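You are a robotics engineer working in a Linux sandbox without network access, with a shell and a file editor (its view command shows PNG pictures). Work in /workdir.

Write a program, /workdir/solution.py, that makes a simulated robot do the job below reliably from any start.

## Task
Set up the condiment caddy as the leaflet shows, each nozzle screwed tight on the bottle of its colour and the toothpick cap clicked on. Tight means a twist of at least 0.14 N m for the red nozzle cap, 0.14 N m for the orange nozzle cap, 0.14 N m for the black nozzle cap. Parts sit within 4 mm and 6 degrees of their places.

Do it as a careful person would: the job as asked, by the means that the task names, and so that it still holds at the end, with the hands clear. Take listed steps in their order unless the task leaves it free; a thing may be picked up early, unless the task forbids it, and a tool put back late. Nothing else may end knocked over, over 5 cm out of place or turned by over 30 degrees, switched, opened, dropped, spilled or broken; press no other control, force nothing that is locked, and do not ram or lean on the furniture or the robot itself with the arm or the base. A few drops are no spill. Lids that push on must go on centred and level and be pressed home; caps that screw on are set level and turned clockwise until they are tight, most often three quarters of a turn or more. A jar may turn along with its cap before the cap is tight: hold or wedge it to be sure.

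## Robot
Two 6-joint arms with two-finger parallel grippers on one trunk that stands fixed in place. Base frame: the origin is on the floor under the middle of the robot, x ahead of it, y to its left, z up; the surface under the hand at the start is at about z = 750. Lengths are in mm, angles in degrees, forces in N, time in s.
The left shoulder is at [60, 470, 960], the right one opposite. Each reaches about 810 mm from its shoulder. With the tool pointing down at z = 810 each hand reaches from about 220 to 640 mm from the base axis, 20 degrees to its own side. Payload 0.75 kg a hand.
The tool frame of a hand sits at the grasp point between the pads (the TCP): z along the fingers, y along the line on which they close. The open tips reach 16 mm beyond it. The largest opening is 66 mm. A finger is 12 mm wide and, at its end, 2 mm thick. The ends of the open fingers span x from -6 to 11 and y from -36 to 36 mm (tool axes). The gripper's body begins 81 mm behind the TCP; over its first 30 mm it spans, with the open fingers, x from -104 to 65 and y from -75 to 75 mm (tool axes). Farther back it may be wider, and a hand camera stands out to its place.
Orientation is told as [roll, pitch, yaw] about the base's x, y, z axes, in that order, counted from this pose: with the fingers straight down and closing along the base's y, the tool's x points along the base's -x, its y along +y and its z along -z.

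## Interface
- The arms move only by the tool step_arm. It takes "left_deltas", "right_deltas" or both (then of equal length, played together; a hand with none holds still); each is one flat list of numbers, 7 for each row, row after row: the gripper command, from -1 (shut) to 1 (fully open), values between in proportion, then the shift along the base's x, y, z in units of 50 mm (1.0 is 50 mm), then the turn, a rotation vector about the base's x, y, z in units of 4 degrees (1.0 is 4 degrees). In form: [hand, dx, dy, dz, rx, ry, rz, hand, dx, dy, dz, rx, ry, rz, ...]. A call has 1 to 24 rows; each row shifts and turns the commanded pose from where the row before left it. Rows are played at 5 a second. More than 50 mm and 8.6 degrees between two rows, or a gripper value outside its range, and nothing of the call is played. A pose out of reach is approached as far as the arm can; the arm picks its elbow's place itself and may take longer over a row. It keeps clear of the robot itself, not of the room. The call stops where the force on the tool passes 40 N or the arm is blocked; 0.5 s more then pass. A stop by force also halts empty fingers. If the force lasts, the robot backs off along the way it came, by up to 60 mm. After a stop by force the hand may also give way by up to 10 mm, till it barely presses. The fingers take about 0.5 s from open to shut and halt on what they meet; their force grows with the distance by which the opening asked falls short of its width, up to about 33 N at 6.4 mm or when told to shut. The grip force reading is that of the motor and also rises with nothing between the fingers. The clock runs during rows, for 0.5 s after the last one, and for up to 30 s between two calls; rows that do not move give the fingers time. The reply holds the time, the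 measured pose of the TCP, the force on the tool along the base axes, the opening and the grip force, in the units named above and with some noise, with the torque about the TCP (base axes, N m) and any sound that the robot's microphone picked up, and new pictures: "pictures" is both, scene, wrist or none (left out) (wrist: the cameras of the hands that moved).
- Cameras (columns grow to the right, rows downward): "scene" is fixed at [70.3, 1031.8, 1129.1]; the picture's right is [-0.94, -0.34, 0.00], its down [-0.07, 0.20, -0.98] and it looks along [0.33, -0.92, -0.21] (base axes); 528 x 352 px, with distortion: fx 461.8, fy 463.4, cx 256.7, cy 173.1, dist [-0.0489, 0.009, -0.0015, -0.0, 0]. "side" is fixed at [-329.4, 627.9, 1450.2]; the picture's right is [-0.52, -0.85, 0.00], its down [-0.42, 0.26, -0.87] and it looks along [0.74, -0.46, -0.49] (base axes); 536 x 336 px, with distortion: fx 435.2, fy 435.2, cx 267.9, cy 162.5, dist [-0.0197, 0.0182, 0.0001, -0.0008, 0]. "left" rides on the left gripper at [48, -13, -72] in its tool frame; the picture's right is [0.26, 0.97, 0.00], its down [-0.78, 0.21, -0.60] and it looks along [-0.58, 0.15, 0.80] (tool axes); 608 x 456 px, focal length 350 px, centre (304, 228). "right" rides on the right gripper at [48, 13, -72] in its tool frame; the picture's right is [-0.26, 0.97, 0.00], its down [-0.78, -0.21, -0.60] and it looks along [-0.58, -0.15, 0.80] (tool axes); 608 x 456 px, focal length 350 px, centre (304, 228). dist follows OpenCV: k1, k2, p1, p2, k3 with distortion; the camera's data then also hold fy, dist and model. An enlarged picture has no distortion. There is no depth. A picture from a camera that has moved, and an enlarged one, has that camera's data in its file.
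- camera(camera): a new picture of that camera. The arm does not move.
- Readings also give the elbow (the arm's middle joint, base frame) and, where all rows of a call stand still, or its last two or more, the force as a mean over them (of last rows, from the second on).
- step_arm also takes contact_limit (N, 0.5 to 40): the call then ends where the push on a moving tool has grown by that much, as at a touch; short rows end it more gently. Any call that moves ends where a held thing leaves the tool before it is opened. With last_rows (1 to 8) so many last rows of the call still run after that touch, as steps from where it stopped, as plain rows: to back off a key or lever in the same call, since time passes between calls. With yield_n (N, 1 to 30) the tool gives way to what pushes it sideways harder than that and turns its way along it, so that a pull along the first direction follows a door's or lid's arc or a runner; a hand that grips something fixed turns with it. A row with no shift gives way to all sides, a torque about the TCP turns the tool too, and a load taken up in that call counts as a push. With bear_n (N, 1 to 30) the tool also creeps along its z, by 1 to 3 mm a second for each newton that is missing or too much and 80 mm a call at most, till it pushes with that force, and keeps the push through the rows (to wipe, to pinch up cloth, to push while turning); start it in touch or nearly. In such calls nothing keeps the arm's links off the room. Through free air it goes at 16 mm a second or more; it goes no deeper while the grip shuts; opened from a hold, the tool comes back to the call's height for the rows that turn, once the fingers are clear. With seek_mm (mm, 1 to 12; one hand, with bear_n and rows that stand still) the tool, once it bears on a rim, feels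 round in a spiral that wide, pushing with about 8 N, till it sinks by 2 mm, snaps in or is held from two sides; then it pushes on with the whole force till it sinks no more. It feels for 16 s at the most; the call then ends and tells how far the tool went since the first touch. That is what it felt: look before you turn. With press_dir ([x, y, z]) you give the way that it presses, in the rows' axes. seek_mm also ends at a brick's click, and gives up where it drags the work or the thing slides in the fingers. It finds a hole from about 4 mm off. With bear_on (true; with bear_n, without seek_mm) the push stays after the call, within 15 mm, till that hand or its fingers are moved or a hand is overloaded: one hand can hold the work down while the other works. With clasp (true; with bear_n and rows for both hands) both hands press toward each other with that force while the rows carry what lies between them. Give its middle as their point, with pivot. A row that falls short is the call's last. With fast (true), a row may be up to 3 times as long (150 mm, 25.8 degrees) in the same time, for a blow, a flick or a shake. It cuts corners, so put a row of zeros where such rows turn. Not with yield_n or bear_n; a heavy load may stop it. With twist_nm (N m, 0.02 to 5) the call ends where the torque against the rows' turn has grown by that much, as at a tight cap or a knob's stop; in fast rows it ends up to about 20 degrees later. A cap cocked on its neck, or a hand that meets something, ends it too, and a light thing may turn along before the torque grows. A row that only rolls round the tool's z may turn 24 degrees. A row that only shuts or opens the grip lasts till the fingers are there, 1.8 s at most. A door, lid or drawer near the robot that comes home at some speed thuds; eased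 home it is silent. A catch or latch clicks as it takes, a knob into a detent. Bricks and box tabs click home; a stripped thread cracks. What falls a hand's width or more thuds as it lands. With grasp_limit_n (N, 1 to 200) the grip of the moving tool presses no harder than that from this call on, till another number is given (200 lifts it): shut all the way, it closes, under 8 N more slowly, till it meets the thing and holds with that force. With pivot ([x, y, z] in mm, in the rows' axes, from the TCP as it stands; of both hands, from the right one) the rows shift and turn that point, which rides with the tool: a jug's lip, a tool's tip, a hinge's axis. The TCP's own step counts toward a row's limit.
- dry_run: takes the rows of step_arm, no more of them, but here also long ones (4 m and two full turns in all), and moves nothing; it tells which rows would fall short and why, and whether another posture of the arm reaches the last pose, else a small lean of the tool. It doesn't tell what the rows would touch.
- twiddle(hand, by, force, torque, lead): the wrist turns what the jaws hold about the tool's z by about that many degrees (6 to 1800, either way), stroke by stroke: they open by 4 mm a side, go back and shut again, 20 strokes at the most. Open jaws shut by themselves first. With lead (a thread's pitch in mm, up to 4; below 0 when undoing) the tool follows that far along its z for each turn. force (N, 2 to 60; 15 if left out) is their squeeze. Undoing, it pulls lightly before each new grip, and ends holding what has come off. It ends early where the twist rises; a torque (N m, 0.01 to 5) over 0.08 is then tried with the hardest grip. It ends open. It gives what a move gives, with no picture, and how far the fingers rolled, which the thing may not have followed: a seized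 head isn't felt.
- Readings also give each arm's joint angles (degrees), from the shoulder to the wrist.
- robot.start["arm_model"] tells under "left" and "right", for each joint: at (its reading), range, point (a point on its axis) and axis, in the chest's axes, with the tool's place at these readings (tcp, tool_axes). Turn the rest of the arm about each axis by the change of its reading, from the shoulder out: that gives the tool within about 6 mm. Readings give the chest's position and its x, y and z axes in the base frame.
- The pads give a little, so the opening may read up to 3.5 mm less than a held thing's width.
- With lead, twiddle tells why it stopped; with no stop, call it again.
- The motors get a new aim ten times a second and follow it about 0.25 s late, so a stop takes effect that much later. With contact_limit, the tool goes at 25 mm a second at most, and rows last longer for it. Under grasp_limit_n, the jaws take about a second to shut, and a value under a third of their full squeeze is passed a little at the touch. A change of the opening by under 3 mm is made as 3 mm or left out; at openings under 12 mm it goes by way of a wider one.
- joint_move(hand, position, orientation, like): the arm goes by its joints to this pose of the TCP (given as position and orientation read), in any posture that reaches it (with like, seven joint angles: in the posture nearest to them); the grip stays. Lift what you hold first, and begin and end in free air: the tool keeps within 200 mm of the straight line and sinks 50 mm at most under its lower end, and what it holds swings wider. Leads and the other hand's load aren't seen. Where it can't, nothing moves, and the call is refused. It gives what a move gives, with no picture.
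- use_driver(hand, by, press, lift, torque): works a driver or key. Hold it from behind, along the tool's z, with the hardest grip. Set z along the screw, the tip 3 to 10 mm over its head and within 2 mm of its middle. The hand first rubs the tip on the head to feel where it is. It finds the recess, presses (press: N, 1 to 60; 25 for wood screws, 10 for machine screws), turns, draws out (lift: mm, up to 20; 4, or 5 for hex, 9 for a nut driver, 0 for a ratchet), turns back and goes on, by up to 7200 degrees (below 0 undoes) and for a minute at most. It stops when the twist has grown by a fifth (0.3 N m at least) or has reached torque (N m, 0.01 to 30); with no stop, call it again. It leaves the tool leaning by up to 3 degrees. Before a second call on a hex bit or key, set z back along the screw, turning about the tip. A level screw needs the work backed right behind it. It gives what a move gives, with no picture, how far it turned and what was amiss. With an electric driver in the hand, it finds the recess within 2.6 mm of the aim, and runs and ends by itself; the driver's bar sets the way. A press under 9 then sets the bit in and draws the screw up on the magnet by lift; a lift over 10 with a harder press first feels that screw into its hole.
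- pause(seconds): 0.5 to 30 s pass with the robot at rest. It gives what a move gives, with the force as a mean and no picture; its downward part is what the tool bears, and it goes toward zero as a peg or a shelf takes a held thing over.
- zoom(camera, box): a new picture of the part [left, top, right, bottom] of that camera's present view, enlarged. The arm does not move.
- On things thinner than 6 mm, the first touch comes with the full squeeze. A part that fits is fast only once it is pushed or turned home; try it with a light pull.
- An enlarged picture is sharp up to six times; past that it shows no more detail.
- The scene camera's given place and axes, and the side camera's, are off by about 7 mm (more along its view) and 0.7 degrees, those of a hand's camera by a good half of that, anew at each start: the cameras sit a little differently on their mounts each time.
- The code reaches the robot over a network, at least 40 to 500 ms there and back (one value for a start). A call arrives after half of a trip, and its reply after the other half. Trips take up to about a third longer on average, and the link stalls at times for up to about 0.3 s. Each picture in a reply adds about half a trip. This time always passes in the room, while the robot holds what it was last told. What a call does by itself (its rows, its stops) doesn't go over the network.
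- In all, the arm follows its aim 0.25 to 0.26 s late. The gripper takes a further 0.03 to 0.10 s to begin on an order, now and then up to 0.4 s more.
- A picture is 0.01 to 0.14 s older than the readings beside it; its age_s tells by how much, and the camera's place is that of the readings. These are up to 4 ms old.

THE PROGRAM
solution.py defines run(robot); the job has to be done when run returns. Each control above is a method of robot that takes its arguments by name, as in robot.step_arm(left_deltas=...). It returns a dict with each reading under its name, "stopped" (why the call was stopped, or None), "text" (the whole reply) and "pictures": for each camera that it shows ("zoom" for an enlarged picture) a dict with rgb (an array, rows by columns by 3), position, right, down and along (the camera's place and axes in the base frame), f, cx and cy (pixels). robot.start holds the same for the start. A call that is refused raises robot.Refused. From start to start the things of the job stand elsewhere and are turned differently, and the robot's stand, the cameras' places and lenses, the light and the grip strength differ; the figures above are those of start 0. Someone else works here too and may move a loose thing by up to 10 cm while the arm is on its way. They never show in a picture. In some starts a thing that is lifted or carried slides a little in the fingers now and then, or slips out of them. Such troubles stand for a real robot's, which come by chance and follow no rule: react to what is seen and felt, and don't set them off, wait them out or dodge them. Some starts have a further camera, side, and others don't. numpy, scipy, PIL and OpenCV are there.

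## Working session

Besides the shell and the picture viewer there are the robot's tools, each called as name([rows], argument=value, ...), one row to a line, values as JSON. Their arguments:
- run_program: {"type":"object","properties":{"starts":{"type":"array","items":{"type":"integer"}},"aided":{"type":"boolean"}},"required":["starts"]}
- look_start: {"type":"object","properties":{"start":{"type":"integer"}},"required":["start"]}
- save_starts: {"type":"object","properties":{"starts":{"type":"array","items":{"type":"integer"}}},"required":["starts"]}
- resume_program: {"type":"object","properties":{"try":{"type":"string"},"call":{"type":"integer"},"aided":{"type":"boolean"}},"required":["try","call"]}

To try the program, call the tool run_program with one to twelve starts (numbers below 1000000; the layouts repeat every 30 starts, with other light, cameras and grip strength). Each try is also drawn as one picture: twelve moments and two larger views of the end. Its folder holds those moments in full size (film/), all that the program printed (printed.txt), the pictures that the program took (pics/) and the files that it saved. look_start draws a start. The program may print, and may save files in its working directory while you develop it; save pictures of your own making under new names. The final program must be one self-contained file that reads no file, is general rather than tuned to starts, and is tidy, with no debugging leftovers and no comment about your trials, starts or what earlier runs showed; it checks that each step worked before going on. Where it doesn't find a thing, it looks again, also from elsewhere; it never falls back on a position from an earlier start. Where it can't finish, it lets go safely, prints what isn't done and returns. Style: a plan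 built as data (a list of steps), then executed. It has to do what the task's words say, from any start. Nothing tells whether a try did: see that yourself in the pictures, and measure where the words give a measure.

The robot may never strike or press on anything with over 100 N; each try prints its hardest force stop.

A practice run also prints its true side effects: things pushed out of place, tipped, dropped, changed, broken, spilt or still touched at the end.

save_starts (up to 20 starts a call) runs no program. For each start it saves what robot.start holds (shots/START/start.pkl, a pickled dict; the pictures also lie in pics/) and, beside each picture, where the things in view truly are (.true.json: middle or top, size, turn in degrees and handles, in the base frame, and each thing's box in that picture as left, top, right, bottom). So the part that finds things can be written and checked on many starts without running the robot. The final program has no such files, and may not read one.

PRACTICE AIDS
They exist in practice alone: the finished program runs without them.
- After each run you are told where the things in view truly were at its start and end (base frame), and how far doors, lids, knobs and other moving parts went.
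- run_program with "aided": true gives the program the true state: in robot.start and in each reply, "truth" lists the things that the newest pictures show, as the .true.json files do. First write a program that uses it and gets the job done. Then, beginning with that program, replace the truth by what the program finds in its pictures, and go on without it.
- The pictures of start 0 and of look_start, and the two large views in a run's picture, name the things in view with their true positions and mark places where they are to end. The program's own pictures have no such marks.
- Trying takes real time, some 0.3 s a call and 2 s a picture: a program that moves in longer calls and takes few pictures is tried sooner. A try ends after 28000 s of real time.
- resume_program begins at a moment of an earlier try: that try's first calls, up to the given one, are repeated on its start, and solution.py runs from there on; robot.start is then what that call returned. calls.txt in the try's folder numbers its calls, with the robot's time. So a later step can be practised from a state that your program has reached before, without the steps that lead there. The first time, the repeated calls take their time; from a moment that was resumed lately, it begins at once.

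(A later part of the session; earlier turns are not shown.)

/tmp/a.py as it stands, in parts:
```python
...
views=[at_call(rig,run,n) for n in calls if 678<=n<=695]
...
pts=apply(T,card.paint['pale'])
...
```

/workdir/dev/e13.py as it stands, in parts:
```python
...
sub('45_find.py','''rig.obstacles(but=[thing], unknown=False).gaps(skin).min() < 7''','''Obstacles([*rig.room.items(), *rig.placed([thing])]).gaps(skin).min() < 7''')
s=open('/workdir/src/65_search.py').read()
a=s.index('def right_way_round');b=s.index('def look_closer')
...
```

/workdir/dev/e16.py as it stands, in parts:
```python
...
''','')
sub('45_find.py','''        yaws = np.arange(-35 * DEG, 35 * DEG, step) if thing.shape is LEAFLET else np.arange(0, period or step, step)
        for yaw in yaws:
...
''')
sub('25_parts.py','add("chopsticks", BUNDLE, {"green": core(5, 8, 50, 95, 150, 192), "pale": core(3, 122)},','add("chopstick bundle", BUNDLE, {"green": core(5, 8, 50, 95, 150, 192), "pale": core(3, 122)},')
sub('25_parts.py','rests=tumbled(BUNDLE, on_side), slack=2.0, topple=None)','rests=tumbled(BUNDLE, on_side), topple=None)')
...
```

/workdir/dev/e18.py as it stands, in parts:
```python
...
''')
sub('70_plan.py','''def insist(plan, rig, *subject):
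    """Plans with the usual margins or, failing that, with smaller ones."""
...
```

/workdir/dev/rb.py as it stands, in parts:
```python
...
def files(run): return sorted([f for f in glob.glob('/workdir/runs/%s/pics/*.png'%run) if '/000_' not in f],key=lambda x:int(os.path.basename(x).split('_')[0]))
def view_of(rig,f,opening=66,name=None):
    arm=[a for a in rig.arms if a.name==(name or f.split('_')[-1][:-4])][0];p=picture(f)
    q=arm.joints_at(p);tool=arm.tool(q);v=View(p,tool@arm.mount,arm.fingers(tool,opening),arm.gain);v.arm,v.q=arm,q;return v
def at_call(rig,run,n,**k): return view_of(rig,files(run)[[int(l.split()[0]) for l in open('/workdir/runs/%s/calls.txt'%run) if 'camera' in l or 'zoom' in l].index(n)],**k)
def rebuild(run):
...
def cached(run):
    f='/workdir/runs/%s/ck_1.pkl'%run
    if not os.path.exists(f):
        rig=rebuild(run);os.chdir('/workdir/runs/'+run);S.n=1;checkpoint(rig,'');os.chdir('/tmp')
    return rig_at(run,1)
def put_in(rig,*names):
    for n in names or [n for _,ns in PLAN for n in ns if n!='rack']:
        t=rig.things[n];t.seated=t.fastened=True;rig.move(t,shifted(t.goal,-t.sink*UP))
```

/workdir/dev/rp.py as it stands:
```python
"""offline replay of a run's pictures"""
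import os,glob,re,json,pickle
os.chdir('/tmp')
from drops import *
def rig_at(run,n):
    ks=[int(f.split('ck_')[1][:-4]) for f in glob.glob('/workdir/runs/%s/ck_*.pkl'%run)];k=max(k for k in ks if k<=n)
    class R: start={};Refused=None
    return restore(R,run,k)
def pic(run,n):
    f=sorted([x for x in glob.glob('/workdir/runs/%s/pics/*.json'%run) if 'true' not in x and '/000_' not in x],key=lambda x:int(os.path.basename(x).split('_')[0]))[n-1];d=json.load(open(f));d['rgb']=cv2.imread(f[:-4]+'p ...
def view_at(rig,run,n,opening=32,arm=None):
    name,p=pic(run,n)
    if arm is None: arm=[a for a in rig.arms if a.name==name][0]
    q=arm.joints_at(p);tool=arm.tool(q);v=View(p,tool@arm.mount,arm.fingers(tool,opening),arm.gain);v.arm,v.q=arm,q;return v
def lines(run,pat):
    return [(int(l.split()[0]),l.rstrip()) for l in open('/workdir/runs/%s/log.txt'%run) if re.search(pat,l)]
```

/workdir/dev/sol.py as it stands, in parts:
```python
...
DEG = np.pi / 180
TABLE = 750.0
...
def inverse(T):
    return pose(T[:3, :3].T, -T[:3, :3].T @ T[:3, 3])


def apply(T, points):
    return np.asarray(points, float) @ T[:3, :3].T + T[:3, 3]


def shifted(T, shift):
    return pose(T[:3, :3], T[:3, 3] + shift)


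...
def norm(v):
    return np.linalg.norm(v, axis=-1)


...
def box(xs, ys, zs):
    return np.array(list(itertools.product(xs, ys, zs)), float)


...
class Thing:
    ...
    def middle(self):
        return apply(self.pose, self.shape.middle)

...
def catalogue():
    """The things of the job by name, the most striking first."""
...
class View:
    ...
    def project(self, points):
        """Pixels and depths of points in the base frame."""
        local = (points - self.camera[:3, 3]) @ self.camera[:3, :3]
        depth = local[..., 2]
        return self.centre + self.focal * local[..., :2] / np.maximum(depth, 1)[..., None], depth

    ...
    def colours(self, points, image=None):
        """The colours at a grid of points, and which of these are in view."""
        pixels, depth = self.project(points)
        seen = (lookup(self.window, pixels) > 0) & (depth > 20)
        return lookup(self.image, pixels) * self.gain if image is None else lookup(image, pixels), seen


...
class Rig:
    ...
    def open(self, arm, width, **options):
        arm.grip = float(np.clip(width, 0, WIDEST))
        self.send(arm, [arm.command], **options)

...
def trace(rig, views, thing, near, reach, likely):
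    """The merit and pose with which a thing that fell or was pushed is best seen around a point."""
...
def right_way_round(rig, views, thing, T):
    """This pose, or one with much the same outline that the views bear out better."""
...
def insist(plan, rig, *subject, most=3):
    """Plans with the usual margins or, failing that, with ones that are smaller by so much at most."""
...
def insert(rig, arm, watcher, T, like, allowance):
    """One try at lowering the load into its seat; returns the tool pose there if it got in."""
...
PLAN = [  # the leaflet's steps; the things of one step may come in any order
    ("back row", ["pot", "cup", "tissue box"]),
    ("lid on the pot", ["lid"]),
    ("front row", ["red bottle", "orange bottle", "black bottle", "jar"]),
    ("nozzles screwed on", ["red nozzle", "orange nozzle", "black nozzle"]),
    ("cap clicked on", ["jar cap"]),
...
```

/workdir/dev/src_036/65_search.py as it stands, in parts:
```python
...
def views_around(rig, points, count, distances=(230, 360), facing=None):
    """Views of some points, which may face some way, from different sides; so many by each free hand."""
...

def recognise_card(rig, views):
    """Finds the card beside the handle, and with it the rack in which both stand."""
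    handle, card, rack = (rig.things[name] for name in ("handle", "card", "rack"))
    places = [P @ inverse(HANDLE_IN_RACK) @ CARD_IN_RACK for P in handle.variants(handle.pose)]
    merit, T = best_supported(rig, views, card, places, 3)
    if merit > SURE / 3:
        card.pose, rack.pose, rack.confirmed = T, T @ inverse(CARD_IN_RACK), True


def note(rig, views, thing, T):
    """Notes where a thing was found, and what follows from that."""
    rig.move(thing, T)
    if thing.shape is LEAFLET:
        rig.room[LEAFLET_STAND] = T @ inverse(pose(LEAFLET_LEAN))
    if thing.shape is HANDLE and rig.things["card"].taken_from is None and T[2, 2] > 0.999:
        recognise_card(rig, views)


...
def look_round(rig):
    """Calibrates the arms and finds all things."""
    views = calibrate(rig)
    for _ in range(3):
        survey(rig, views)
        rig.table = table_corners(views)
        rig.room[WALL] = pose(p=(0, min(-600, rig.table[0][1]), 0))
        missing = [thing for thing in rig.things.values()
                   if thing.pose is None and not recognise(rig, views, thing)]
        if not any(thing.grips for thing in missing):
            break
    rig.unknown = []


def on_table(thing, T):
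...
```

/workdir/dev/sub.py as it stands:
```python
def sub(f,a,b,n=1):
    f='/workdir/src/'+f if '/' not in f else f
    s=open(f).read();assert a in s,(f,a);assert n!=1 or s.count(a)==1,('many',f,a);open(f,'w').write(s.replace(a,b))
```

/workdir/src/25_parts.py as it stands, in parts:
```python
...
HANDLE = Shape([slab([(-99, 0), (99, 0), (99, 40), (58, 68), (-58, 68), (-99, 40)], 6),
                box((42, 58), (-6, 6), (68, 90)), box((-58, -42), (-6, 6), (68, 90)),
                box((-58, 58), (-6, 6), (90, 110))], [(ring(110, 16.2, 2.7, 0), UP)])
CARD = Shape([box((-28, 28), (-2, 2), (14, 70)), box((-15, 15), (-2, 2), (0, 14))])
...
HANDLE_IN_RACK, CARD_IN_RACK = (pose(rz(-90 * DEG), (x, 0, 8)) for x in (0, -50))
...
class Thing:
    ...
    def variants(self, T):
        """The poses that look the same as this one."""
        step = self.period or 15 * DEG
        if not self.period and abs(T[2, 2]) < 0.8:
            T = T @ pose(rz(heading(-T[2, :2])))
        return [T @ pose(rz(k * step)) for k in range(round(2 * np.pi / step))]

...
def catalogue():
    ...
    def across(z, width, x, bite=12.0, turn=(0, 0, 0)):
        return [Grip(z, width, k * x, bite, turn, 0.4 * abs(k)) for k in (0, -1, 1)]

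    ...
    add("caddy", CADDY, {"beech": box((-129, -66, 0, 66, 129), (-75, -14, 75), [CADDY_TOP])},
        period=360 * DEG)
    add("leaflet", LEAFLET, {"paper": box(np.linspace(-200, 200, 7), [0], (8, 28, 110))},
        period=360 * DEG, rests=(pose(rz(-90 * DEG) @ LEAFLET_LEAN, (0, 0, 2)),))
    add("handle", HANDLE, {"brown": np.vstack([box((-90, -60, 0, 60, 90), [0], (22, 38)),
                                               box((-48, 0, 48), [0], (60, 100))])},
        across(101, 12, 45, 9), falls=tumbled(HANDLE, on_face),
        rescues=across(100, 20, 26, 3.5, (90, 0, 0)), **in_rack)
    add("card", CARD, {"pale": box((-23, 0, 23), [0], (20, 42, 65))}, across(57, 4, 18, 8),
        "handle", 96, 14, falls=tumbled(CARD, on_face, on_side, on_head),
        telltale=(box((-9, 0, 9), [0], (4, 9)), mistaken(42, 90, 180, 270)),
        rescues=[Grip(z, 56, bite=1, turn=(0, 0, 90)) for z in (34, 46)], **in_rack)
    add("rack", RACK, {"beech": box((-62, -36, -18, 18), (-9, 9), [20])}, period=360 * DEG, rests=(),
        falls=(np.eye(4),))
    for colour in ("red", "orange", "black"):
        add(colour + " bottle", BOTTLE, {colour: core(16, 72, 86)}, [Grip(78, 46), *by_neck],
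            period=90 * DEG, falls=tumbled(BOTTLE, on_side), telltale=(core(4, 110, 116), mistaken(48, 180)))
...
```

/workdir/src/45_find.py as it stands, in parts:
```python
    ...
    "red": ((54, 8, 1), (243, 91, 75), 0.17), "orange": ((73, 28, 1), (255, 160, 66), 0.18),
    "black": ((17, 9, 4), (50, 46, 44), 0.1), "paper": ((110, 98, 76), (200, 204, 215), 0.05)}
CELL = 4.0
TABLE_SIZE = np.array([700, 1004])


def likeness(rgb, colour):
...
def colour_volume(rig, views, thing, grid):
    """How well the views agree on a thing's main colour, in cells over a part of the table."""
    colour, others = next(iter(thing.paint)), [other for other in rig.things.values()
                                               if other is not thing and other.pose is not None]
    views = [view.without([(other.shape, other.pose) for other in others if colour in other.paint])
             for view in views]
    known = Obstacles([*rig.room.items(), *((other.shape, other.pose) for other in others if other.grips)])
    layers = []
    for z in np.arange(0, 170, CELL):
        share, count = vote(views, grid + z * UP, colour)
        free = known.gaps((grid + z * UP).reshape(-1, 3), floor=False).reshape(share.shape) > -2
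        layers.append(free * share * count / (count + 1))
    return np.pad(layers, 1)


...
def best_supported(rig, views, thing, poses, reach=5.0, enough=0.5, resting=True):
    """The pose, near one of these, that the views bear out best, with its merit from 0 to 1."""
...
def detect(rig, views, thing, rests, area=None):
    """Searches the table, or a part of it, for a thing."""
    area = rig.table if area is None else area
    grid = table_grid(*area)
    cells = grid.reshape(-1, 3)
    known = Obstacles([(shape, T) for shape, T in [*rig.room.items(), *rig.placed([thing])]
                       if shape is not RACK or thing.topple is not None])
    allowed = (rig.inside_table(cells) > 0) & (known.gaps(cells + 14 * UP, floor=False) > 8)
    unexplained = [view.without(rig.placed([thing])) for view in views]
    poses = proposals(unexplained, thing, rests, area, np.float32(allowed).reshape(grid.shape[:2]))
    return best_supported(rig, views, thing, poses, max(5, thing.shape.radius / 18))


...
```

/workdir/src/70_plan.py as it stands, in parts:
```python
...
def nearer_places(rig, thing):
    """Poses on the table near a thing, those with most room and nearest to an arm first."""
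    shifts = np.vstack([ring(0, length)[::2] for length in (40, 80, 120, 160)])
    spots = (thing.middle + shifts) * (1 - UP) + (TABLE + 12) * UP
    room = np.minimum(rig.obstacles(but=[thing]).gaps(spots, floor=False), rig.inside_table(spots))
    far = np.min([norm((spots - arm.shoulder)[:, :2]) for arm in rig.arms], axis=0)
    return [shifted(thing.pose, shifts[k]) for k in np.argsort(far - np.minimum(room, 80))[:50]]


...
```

```bash
cd /workdir && cat >> /tmp/a.py <<'E'
ims=[]
for v in (views[0],views[2],views[5],views[6]):
    px,_=v.project(pts);c=px.mean(0).astype(int);im=np.clip(v.rgb[:,:,::-1]*1.3,0,255).astype(np.uint8);im=cv2.copyMakeBorder(im,70,70,70,70,0)[c[1]:c[1]+140,c[0]:c[0]+140];im=cv2.resize(im,None,fx=3,fy=3,interpolation=cv2.INTER_CUBIC)
    for p in px: cv2.circle(im,tuple(((p-c+70.5)*3).astype(int)),3,(0,255,0),1)
    ims.append(im);print(v.colours(pts[None])[0][0].round(0).tolist())
cv2.imwrite('/workdir/dev/t.png',np.hstack(ims))
E
OMP_NUM_THREADS=1 python3 /tmp/a.py | tail -4
```

```text
[[103.0, 96.0, 80.0], [106.0, 97.0, 81.0], [107.0, 96.0, 78.0], [90.0, 78.0, 67.0], [90.0, 72.0, 61.0], [93.0, 81.0, 67.0], [13.0, 7.0, 3.0], [31.0, 23.0, 15.0], [48.0, 41.0, 32.0]]
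[[269.0, 269.0, 247.0], [255.0, 253.0, 231.0], [237.0, 231.0, 209.0], [92.0, 73.0, 59.0], [94.0, 63.0, 48.0], [156.0, 126.0, 96.0], [23.0, 16.0, 10.0], [40.0, 28.0, 16.0], [65.0, 52.0, 42.0]]
[[260.0, 260.0, 239.0], [245.0, 242.0, 222.0], [227.0, 220.0, 197.0], [94.0, 76.0, 60.0], [104.0, 82.0, 65.0], [141.0, 110.0, 83.0], [23.0, 16.0, 9.0], [42.0, 29.0, 19.0], [68.0, 51.0, 38.0]]
[[136.0, 124.0, 94.0], [130.0, 117.0, 88.0], [124.0, 110.0, 81.0], [106.0, 93.0, 70.0], [103.0, 76.0, 58.0], [109.0, 92.0, 69.0], [15.0, 9.0, 4.0], [38.0, 28.0, 16.0], [39.0, 28.0, 16.0]]
```

View /workdir/dev/t.png

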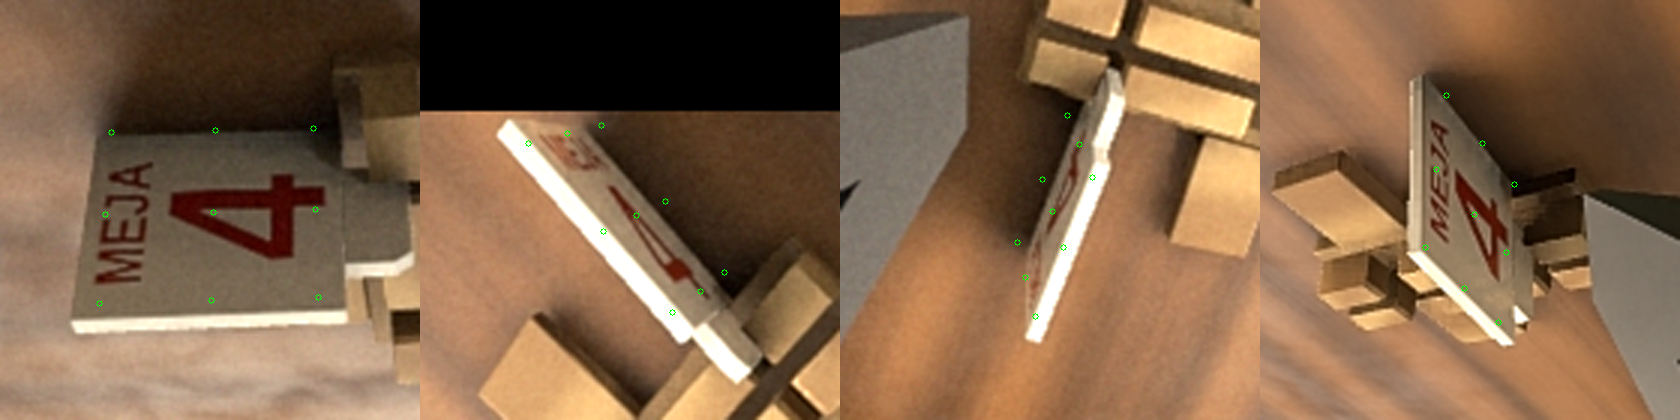

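```bash
cd /workdir && cp -r src dev/src_038 && grep -n "def inside_table" -B 40 -A 6 src/50_motion.py | cut -d- -f2- ; cat dev/sub.py
```

```text
    def __init__(self, robot):
        self.robot = robot
        self.arms = [Arm(name, robot.start) for name in ("left", "right")]
        self.things = catalogue()
        self.room = {DECK: np.eye(4), WALL: pose(p=(0, -600, 0))}
        self.unknown = NOT_YET_SEEN
        self.table = None
        self.leeway = 0.0
        self.bumps = self.snaps = self.troubles = 0
        self.reply = robot.start

    def other(self, arm):
        return self.arms[1 - self.arms.index(arm)]

    def placed(self, but=()):
        adrift = [rider for thing in self.things.values() if thing.pose is None
                  for rider in self.riders(thing)]
        return [(thing.shape, thing.pose) for thing in self.things.values()
                if thing not in adrift and thing not in but]

    def holder(self, thing):
        return next((arm for arm in self.arms if arm.load is thing), None)

    def riders(self, thing):
        """A thing and all that is seated on it."""
        return [thing] + [rider for other in self.things.values()
                          if other.base is thing and other.seated for rider in self.riders(other)]

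    def move(self, thing, T):
        """Notes a new pose of a thing, and so of all that is seated on it."""
        thing.pose = T
        if thing.seated:
            thing.on_base = inverse(thing.base.pose) @ T
        for rider in self.riders(thing)[1:]:
            rider.pose = rider.base.pose @ rider.on_base

    def forget(self, thing):
        if thing.pose is not None:
            thing.last_seen, thing.pose, thing.seated = thing.pose, None, False

109:    def inside_table(self, points):
        """How far points lie inside the table's edges."""
        return np.minimum(points[:, :2] - self.table[0], self.table[1] - points[:, :2]).min(axis=1)

    def obstacles(self, arm=None, but=()):
        """Everything but some things and their riders; for an arm, the other arm too."""
        balls = None
def sub(f,a,b,n=1):
    f='/workdir/src/'+f if '/' not in f else f
    s=open(f).read();assert a in s,(f,a);assert n!=1 or s.count(a)==1,('many',f,a);open(f,'w').write(s.replace(a,b))
```

save_starts(starts=[66,68,71,75,76,78,89,90,92])

```text
shots/66: start.pkl, pics/000_scene.true.json, pics/000_right.true.json, pics/000_left.true.json, pics/000_side.true.json
shots/68: start.pkl, pics/000_scene.true.json, pics/000_right.true.json, pics/000_left.true.json, pics/000_side.true.json
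shots/71: start.pkl, pics/000_scene.true.json, pics/000_right.true.json, pics/000_left.true.json, pics/000_side.true.json
shots/75: start.pkl, pics/000_scene.true.json, pics/000_right.true.json, pics/000_left.true.json, pics/000_side.true.json
shots/76: start.pkl, pics/000_scene.true.json, pics/000_right.true.json, pics/000_left.true.json, pics/000_side.true.json
shots/78: start.pkl, pics/000_scene.true.json, pics/000_right.true.json, pics/000_left.true.json, pics/000_side.true.json
shots/89: start.pkl, pics/000_scene.true.json, pics/000_right.true.json, pics/000_left.true.json, pics/000_side.true.json
shots/90: start.pkl, pics/000_scene.true.json, pics/000_right.true.json, pics/000_left.true.json, pics/000_side.true.json
shots/92: start.pkl, pics/000_scene.true.json, pics/000_right.true.json, pics/000_left.true.json, pics/000_side.true.json
```

```bash
cd /workdir/dev && cat > e19.py <<'E'
from sub import sub
sub('50_motion.py','''    def obstacles(self, arm=None, but=()):''','''    def remoteness(self, points):
        """How far points are from the nearer shoulder, as seen from above."""
        return np.min([norm((points - arm.shoulder)[..., :2]) for arm in self.arms], axis=0)

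    def obstacles(self, arm=None, but=()):''')
sub('70_plan.py','''    far = np.min([norm((spots - arm.shoulder)[:, :2]) for arm in rig.arms], axis=0)
    return [shifted(thing.pose, shifts[k]) for k in np.argsort(far - np.minimum(room, 80))[:50]]''',
'''    order = np.argsort(rig.remoteness(spots) - np.minimum(room, 80))
    return [shifted(thing.pose, shifts[k]) for k in order[:50]]''')
sub('45_find.py','''"paper": ((110, 98, 76), (200, 204, 215), 0.05)}''','''"paper": ((110, 98, 76), (200, 204, 215), 0.05),
    "ivory": ((88, 80, 62), (255, 255, 245), 0.07)}''')
sub('45_find.py','''TABLE_SIZE = np.array([700, 1004])
''','''TABLE_SIZE = np.array([700, 1004])
FARTHEST = 800  # from a shoulder, of anything that a hand could still touch
''')
sub('45_find.py','''        layers.append(free * share * count / (count + 1))''','''        layers.append(free * (rig.remoteness(grid) < FARTHEST) * share * count / (count + 1))''')
sub('45_find.py','''    unexplained = [view.without''','''    if thing.grips:
        allowed &= rig.remoteness(cells) < FARTHEST
    unexplained = [view.without''')
sub('25_parts.py','''{"pale": box((-23, 0, 23), [0], (20, 42, 65))}, across(57, 4, 18, 8),''','''{"ivory": box((-21, -14, 14, 21), [0], (22, 37, 52))}, across(57, 4, 18, 8),''')
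sub('65_search.py','''def recognise_card(rig, views):
    """Finds the card beside the handle, and with it the rack in which both stand."""
    handle, card, rack = (rig.things[name] for name in ("handle", "card", "rack"))
    places = [P @ inverse(HANDLE_IN_RACK) @ CARD_IN_RACK for P in handle.variants(handle.pose)]
    merit, T = best_supported(rig, views, card, places, 3)
''','''def card_places(handle):
    """The poses that the card may have while it and the handle stand in the rack."""
    return [P @ inverse(HANDLE_IN_RACK) @ CARD_IN_RACK for P in handle.variants(handle.pose)]


def recognise_card(rig, views):
    """Finds the card beside the handle, and with it the rack in which both stand."""
    handle, card, rack = (rig.things[name] for name in ("handle", "card", "rack"))
    merit, T = best_supported(rig, views, card, card_places(handle), 3)
''')
sub('65_search.py','''    if thing.shape is HANDLE and rig.things["card"].taken_from is None and T[2, 2] > 0.999:''','''    if thing.shape is HANDLE and thing.taken_from is None and T[2, 2] > 0.999:''')
sub('65_search.py','''            break
    rig.unknown = []
''','''            break
    rig.unknown, handle = [], rig.things["handle"]
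    if handle.pose is not None:  # from afar, the card is easily mistaken for something white behind it
        points = np.vstack([apply(T, CARD.corners) for T in card_places(handle)])
        recognise_card(rig, views_around(rig, points, 2))
''')
E
cat > /tmp/b.py <<'E'
import sys;sys.path.insert(0,'/workdir/dev')
from rb import *
for s in sys.argv[1:]:
    run='039_start'+s
    rig=cached(run)
    views=[view_of(rig,f) for f in files(run)[16:30]]
    handle, card, rack = (rig.things[name] for name in ("handle", "card", "rack"))
    true=card.pose;card.pose=rack.pose=None
    out=[]
    for paint in ({"pale": box((-23, 0, 23), [0], (20, 42, 65))},{"ivory": box((-21, -14, 14, 21), [0], (22, 37, 52))}):
        card.paint=paint
        out.append([round(best_supported(rig,views,card,[T],3)[0],2) for T in sorted(card_places(handle),key=lambda T:T[0,3])])
    print(s,*[list(map(float,o)) for o in out],flush=True)
E
python3 e19.py && cd .. && ./build.sh && (OMP_NUM_THREADS=1 python3 /tmp/b.py 73 66 68 69 71 72 & OMP_NUM_THREADS=1 python3 /tmp/b.py 75 76 78 89 90 92; wait)
```

```text
73 [0.28, 0.08] [0.32, 0.06]
75 [0.44, 0.05] [0.41, 0.05]
66 [0.4, 0.02] [0.45, 0.02]
76 [0.35, 0.05] [0.42, 0.08]
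68 [0.58, 0.0] [0.62, 0.0]
78 [0.41, 0.01] [0.43, 0.01]
69 [0.41, 0.08] [0.41, 0.08]
89 [0.27, 0.02] [0.37, 0.02]
71 [0.35, 0.01] [0.3, 0.01]
90 [0.24, 0.11] [0.32, 0.16]
72 [0.4, 0.11] [0.45, 0.13]
92 [0.45, 0.04] [0.5, 0.06]
```

```bash
cd /workdir && cat > /tmp/a.py <<'E'
import sys;sys.path.insert(0,'/workdir/dev')
from rb import *
import time
run='039_start73'
rig=cached(run)
put_in(rig,*[n for _,ns in PLAN[:6] for n in ns])
calls=[int(l.split()[0]) for l in open('/workdir/runs/%s/calls.txt'%run) if 'camera' in l or 'zoom' in l]
handle, card, rack = (rig.things[name] for name in ("handle", "card", "rack"))
card.paint=catalogue()['card'].paint
true_rack=rack.pose;last=card.pose
for hi,reach in((683,130),(695,220)):
  views=[at_call(rig,run,n) for n in calls if 678<=n<=hi]
  for name in('true',):
    card.pose=None
    m,T=trace(rig,views,card,np.r_[last[:2,3],TABLE],reach,[last]);print(hi,name,round(m,2))
    T=right_way_round(rig,views,card,T);card.pose=T;print(card.middle.round(0),T[:3,2].round(2),T[:3,1].round(2))
    t=time.time();w=insist(plan_transfer,rig,card);print(w and (w[0],w[1],w[2].arm.name,w[2].grasp.tilt/DEG),time.time()-t)
    if not w: print(insist(plan_pick,rig,card))
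E
OMP_NUM_THREADS=1 python3 /tmp/a.py; cat dev/shim.py; sed -n 1,200p dev/drops.py | head -120
```

```text
683 true 0.37
[640. 160. 778.] [-0.02 -1.    0.  ] [-1.    0.02 -0.  ]
(np.float64(9.871790602418397), 'hands', 'left', np.float64(135.0)) 3.0955770015716553
695 true 0.25
[638. 185. 794.] [-0.14  0.14  0.98] [ 0.98 -0.08  0.15]
(np.float64(5.368336696350961), 'hands', 'left', np.float64(29.99999999999999)) 0.6292357444763184
import sys;sys.path.insert(0,'/workdir/dev')
from drops import *
@guarded
def run(robot): watch_search();whole(robot,limit=7)
"""dev only: drops things on purpose and stores what the search then sees"""
from full import *
def dump(rig,views,thing,tag):
    keep=rig.robot,rig.reply;rig.robot=None;rig.reply={k:v for k,v in rig.reply.items() if k!='pictures'}
    shapes={id(v):k for k,v in vars(sol).items() if isinstance(v,sol.Shape)};shapes.update({id(f):i for i,f in enumerate(sol.FINGERS)})
    class P(pickle.Pickler):
        def persistent_id(s,o): return shapes.get(id(o)) if isinstance(o,sol.Shape) else None
    def enc(v): return v and dict(jpg=cv2.imencode('.png',v.rgb)[1],f=v.focal,cx=v.centre[0]+.5,cy=v.centre[1]+.5,camera=v.camera,screens=v.screens,gain=v.gain)
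    P(open('drop_%s_%d.pkl'%(thing.name.replace(' ','-'),S.n),'wb')).dump((rig,list(map(enc,views)),thing.name,S.truth.get(thing.name),tag));rig.robot,rig.reply=keep
def undump(f):
    class U(pickle.Unpickler):
        def persistent_load(s,k): return sol.FINGERS[k] if isinstance(k,int) else getattr(sol,k)
    rig,vs,name,tr,tag=U(open(f,'rb')).load();new=catalogue();renamed(rig);name=name.replace('chopsticks','chopstick bundle')
    for k,t in rig.things.items():
        for x in vars(new[k]):
            if x not in('pose','seated','last_seen','base','fastened','confirmed','on_base','taken_from','turned','searches') or not hasattr(t,x): setattr(t,x,getattr(new[k],x))
    def dec(d):
        if not d: return None
        v=View({**d,'rgb':cv2.imdecode(d['jpg'],1)},d['camera'],d['screens'],d['gain']);v.earlier=dec(d.get('earlier'));return v
    return rig,list(map(dec,vs)),rig.things[name],tr,tag
DROP={}
def dropping():
    osend=sol.Rig.send
    def send(rig,arm,cs,**o):
        t=arm.load
        if t is not None and t.name in DROP and len(cs)>1 and not t.seated:
            k=DROP[t.name]
            if k<len(cs):
                del DROP[t.name];rows=[];g=min(66,arm.opening+9)
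                if k>20: osend(rig,arm,cs[:k-10]);cs=cs[k-10:];k=10
                cs=cs[:k+3]
                for i,(A,B) in enumerate(zip([arm.command,*cs],cs)): rows+=[2*(g if i>=k else 0)/66-1,*(B[:3,3]-A[:3,3])/50,*rotvec(B[:3,:3]@A[:3,:3].T)/(4*DEG)]
                rig.call('step_arm',**{arm.name+'_deltas':list(map(float,rows))});log('DROPPED',t.name,t.middle.round())
                rig.call('step_arm',**{arm.name+'_deltas':[-1.,0,0,0,0,0,0]});arm.command=cs[-1];arm.aim=arm.q
                if not arm.holds(arm.grasp.width): raise Lost(t)
                return 'caught again'
            DROP[t.name]-=len(cs)
        return osend(rig,arm,cs,**o)
    sol.Rig.send=send
def collect(robot,names,seat_first=()):
    install();dropping();rng=np.random.default_rng(int(abs(robot.start['left_position'][0]*10)))
    rig=sol.Rig(Spy(robot));sol.look_round(rig);rig.fix=rig.things['caddy'].pose@inverse(tp('caddy'))
    for n in seat_first: sol.carry_out(rig,[rig.things[n]])
    for n in names:
        t=rig.things[n]
        try:
            if t.pose is None: continue
            if t in racked(rig) and not handy(rig,t): sol.fetch(rig,t)
            for _ in range(2*(not rig.holder(t))):
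                picks=stances(rig,t,t.pose,itertools.product(rig.arms,grasps_of(rig,t,False)),30)
                if not picks: break
                s=min(picks.values(),key=lambda s:s.cost+rng.uniform(0,1));sol.take(rig,t,s)
                if s.arm.load: break
            arm=rig.holder(t)
            if not arm: continue
            late=rng.uniform()<(.15 if t.topple is None else .8);path=None
            for _ in range(30):
                P=t.pose if not lying(t) else blend(t.pose,turned(t.pose,swing(t.pose[:3,2],UP),t.pose[:3,3]),rng.uniform())
                P=turned(P,rz(rng.uniform(-1,1)),P[:3,3]);P[:3,3]=rig.things['caddy'].middle+[*rng.uniform(-110,110,2),rng.uniform(60,150)]
                if not late: P=blend(t.pose,P,rng.uniform(0,.4));P[2,3]=t.pose[2,3]+rng.uniform(0,70)
                q=arm.joints(P@inverse(arm.hold))
                if q is not None and rig.gap(arm,q,rig.obstacles(arm),None,t,arm.hold)>8:
                    path=rig.route(arm,q)
                    if path: break
            if path is None: sol.put_away(rig,arm);continue
            if late: rig.play(arm,path,160);path=[path[-1]]
            DROP[n]=0 if late else int(rng.integers(0,4))
            try: rig.play(arm,path,160,7)
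            except Lost: pass
            sol.withdraw(rig,arm);rig.forget(t);near=np.r_[apply(t.last_seen,t.shape.middle)[:2],TABLE];views=[]
            rig.unknown=[(Shape([box((-130,130),(-130,130),(0,min(t.shape.high[2],125)))],step=999),pose(p=near))]
            around=near+box((-80,0,80),(-80,0,80),[15]);views+=views_around(rig,around,2,(260,360));views+=revisit(rig,around)
            rig.unknown=[];dump(rig,views,t,'late'*late);o=S.truth[n];log('LANDED',n,late,near.round(),o['centre'],o['tilt'])
            ok=sol.recognise(rig,views,t,(*t.rests,*t.falls),(near[:2]-220,near[:2]+220))
            if not ok or norm(t.middle-o['centre'])>15:
                rig.room[Shape([box(*[(-t.shape.radius*.8,t.shape.radius*.8)]*2,(-20,25))],step=999)]=pose(p=o['centre']);t.pose=None
            for m,u in rig.things.items():
                if u is not t and u.pose is not None and m in S.truth and m!='caddy' and norm(apply(u.pose,u.shape.middle*UP)-S.truth[m]['centre'])>9: u.seated=False;u.pose=rig.fix@tp(m)
        except Trouble as e:
            log('TROUBLE',e)
            for a in rig.arms:
                try: sol.withdraw(rig,a)
                except Trouble: pass

def watch_search():
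    def said(t,T):
        tr=S.truth.get(t.name)
        return 'none' if T is None else '%s tilt %.0f | true %s %s%s'%(apply(T,t.shape.middle*UP).round(),angle(T[:3,2],UP)/DEG,tr and tr['centre'],tr and tr['tilt'],'' if S.age.get(t.name,0)>S.n-30 else ' stale')
    def traced(r,dt,rig,v,t,near,reach,l): S.search=v;log('TRACE',t.name,reach,len(v),'%.2f'%r[0],said(t,r[1]),'%.0fs'%dt)
    hook('trace',traced)
    hook('right_way_round',lambda T,dt,rig,v,t,P:log('FOUND',t.name,'flipped'*(T is not P),said(t,T)))
    f=sol.locate
    def locate(rig,t):
        S.search=None;last=t.last_seen
        try: f(rig,t)
        finally:
            if S.search:
                p=t.pose;t.pose=None;dump(rig,S.search,t,p);t.pose=p
    sol.locate=locate
def start_number(robot):
    p=np.array(robot.start['left_position']+robot.start['right_position'])
    return min(range(30),key=lambda k:norm(p-np.array((lambda s:s['left_position']+s['right_position'])(pickle.load(open('/workdir/shots/%d/start.pkl'%k,'rb'))))))
def slipping(robot,table,**k):
    s=start_number(robot);rng=np.random.default_rng(s+int(time.time()))
    for n in table.get(s,()): DROP[n]=int(rng.integers(6,17))
    log('DROPS',DROP);dropping();watch_search();whole(robot,**k)
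```

```bash
cd /workdir && python3 - <<'E'
import cv2,numpy as np,glob
rows=[]
for s in (66,76,72):
    fs=sorted(glob.glob('runs/039_start%d/film/*.png'%s))
    ims=[]
    for f in (fs[0],fs[8],fs[9],fs[11]):
        im=cv2.imread(f)[100:400,0:450].copy();cv2.putText(im,'%d %s'%(s,f.split('_')[-1][:-4]),(5,20),0,.6,(0,255,255),2);ims.append(im)
    rows.append(np.hstack(ims))
cv2.imwrite('dev/t.png',np.vstack(rows))
E
```

```text
(no output)
```

View /workdir/dev/t.png

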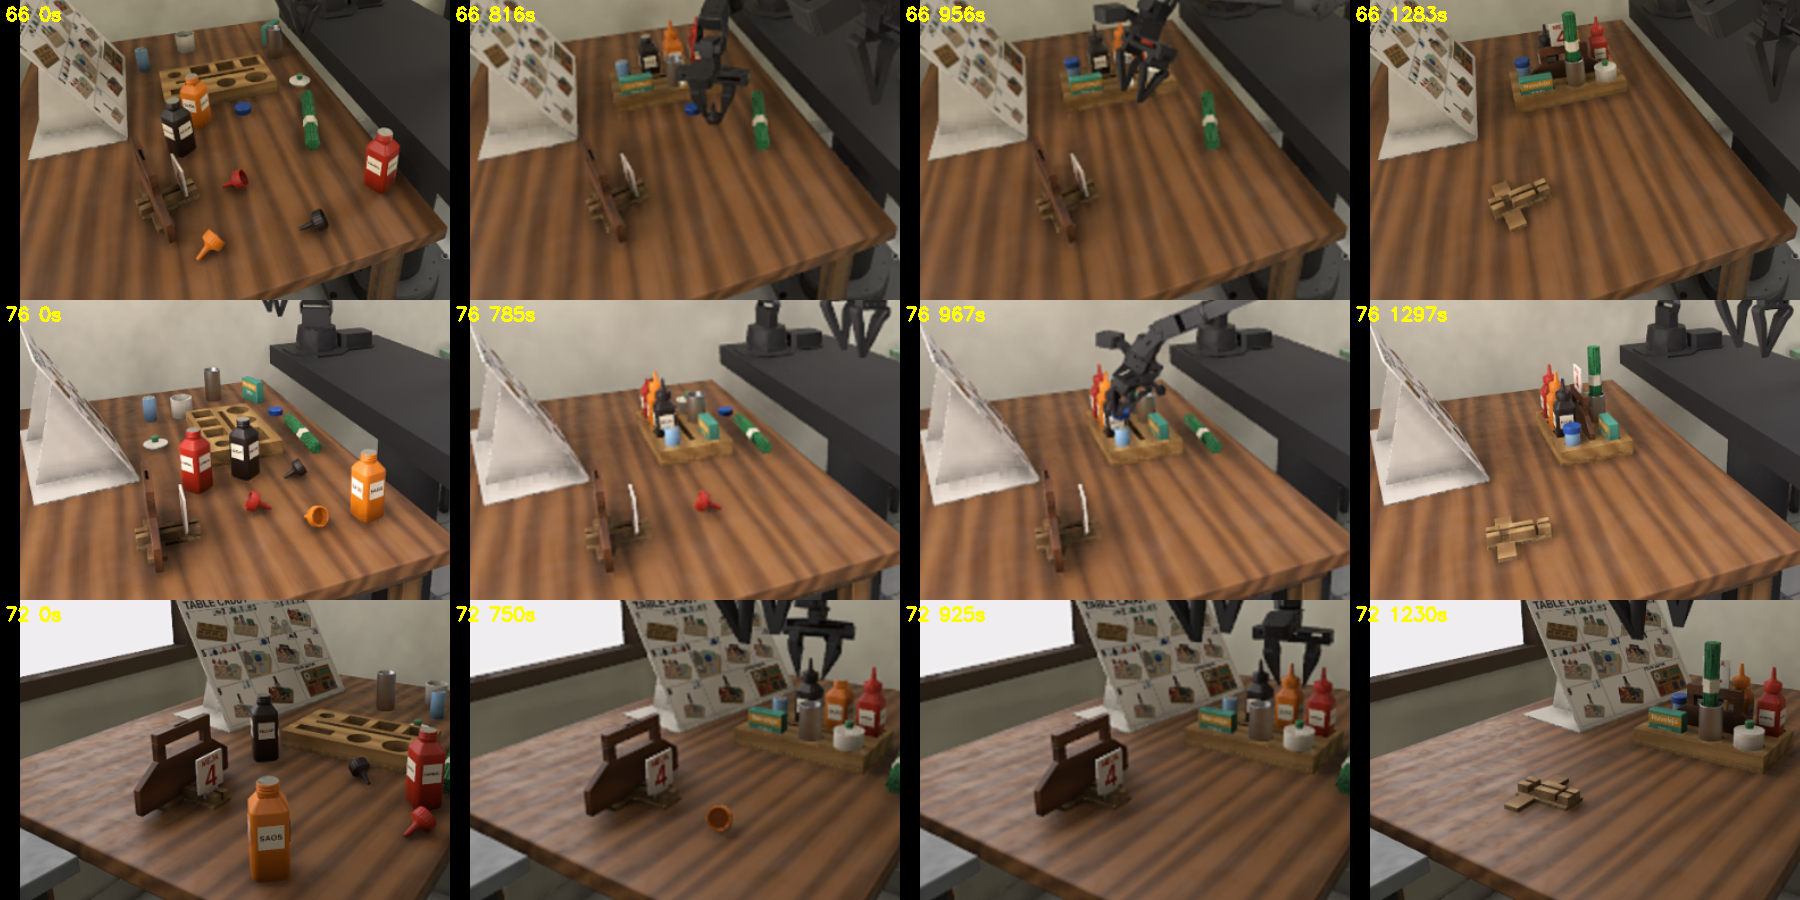

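```bash
cd /workdir && cp dev/shim.py solution.py
```

```text
(no output)
```

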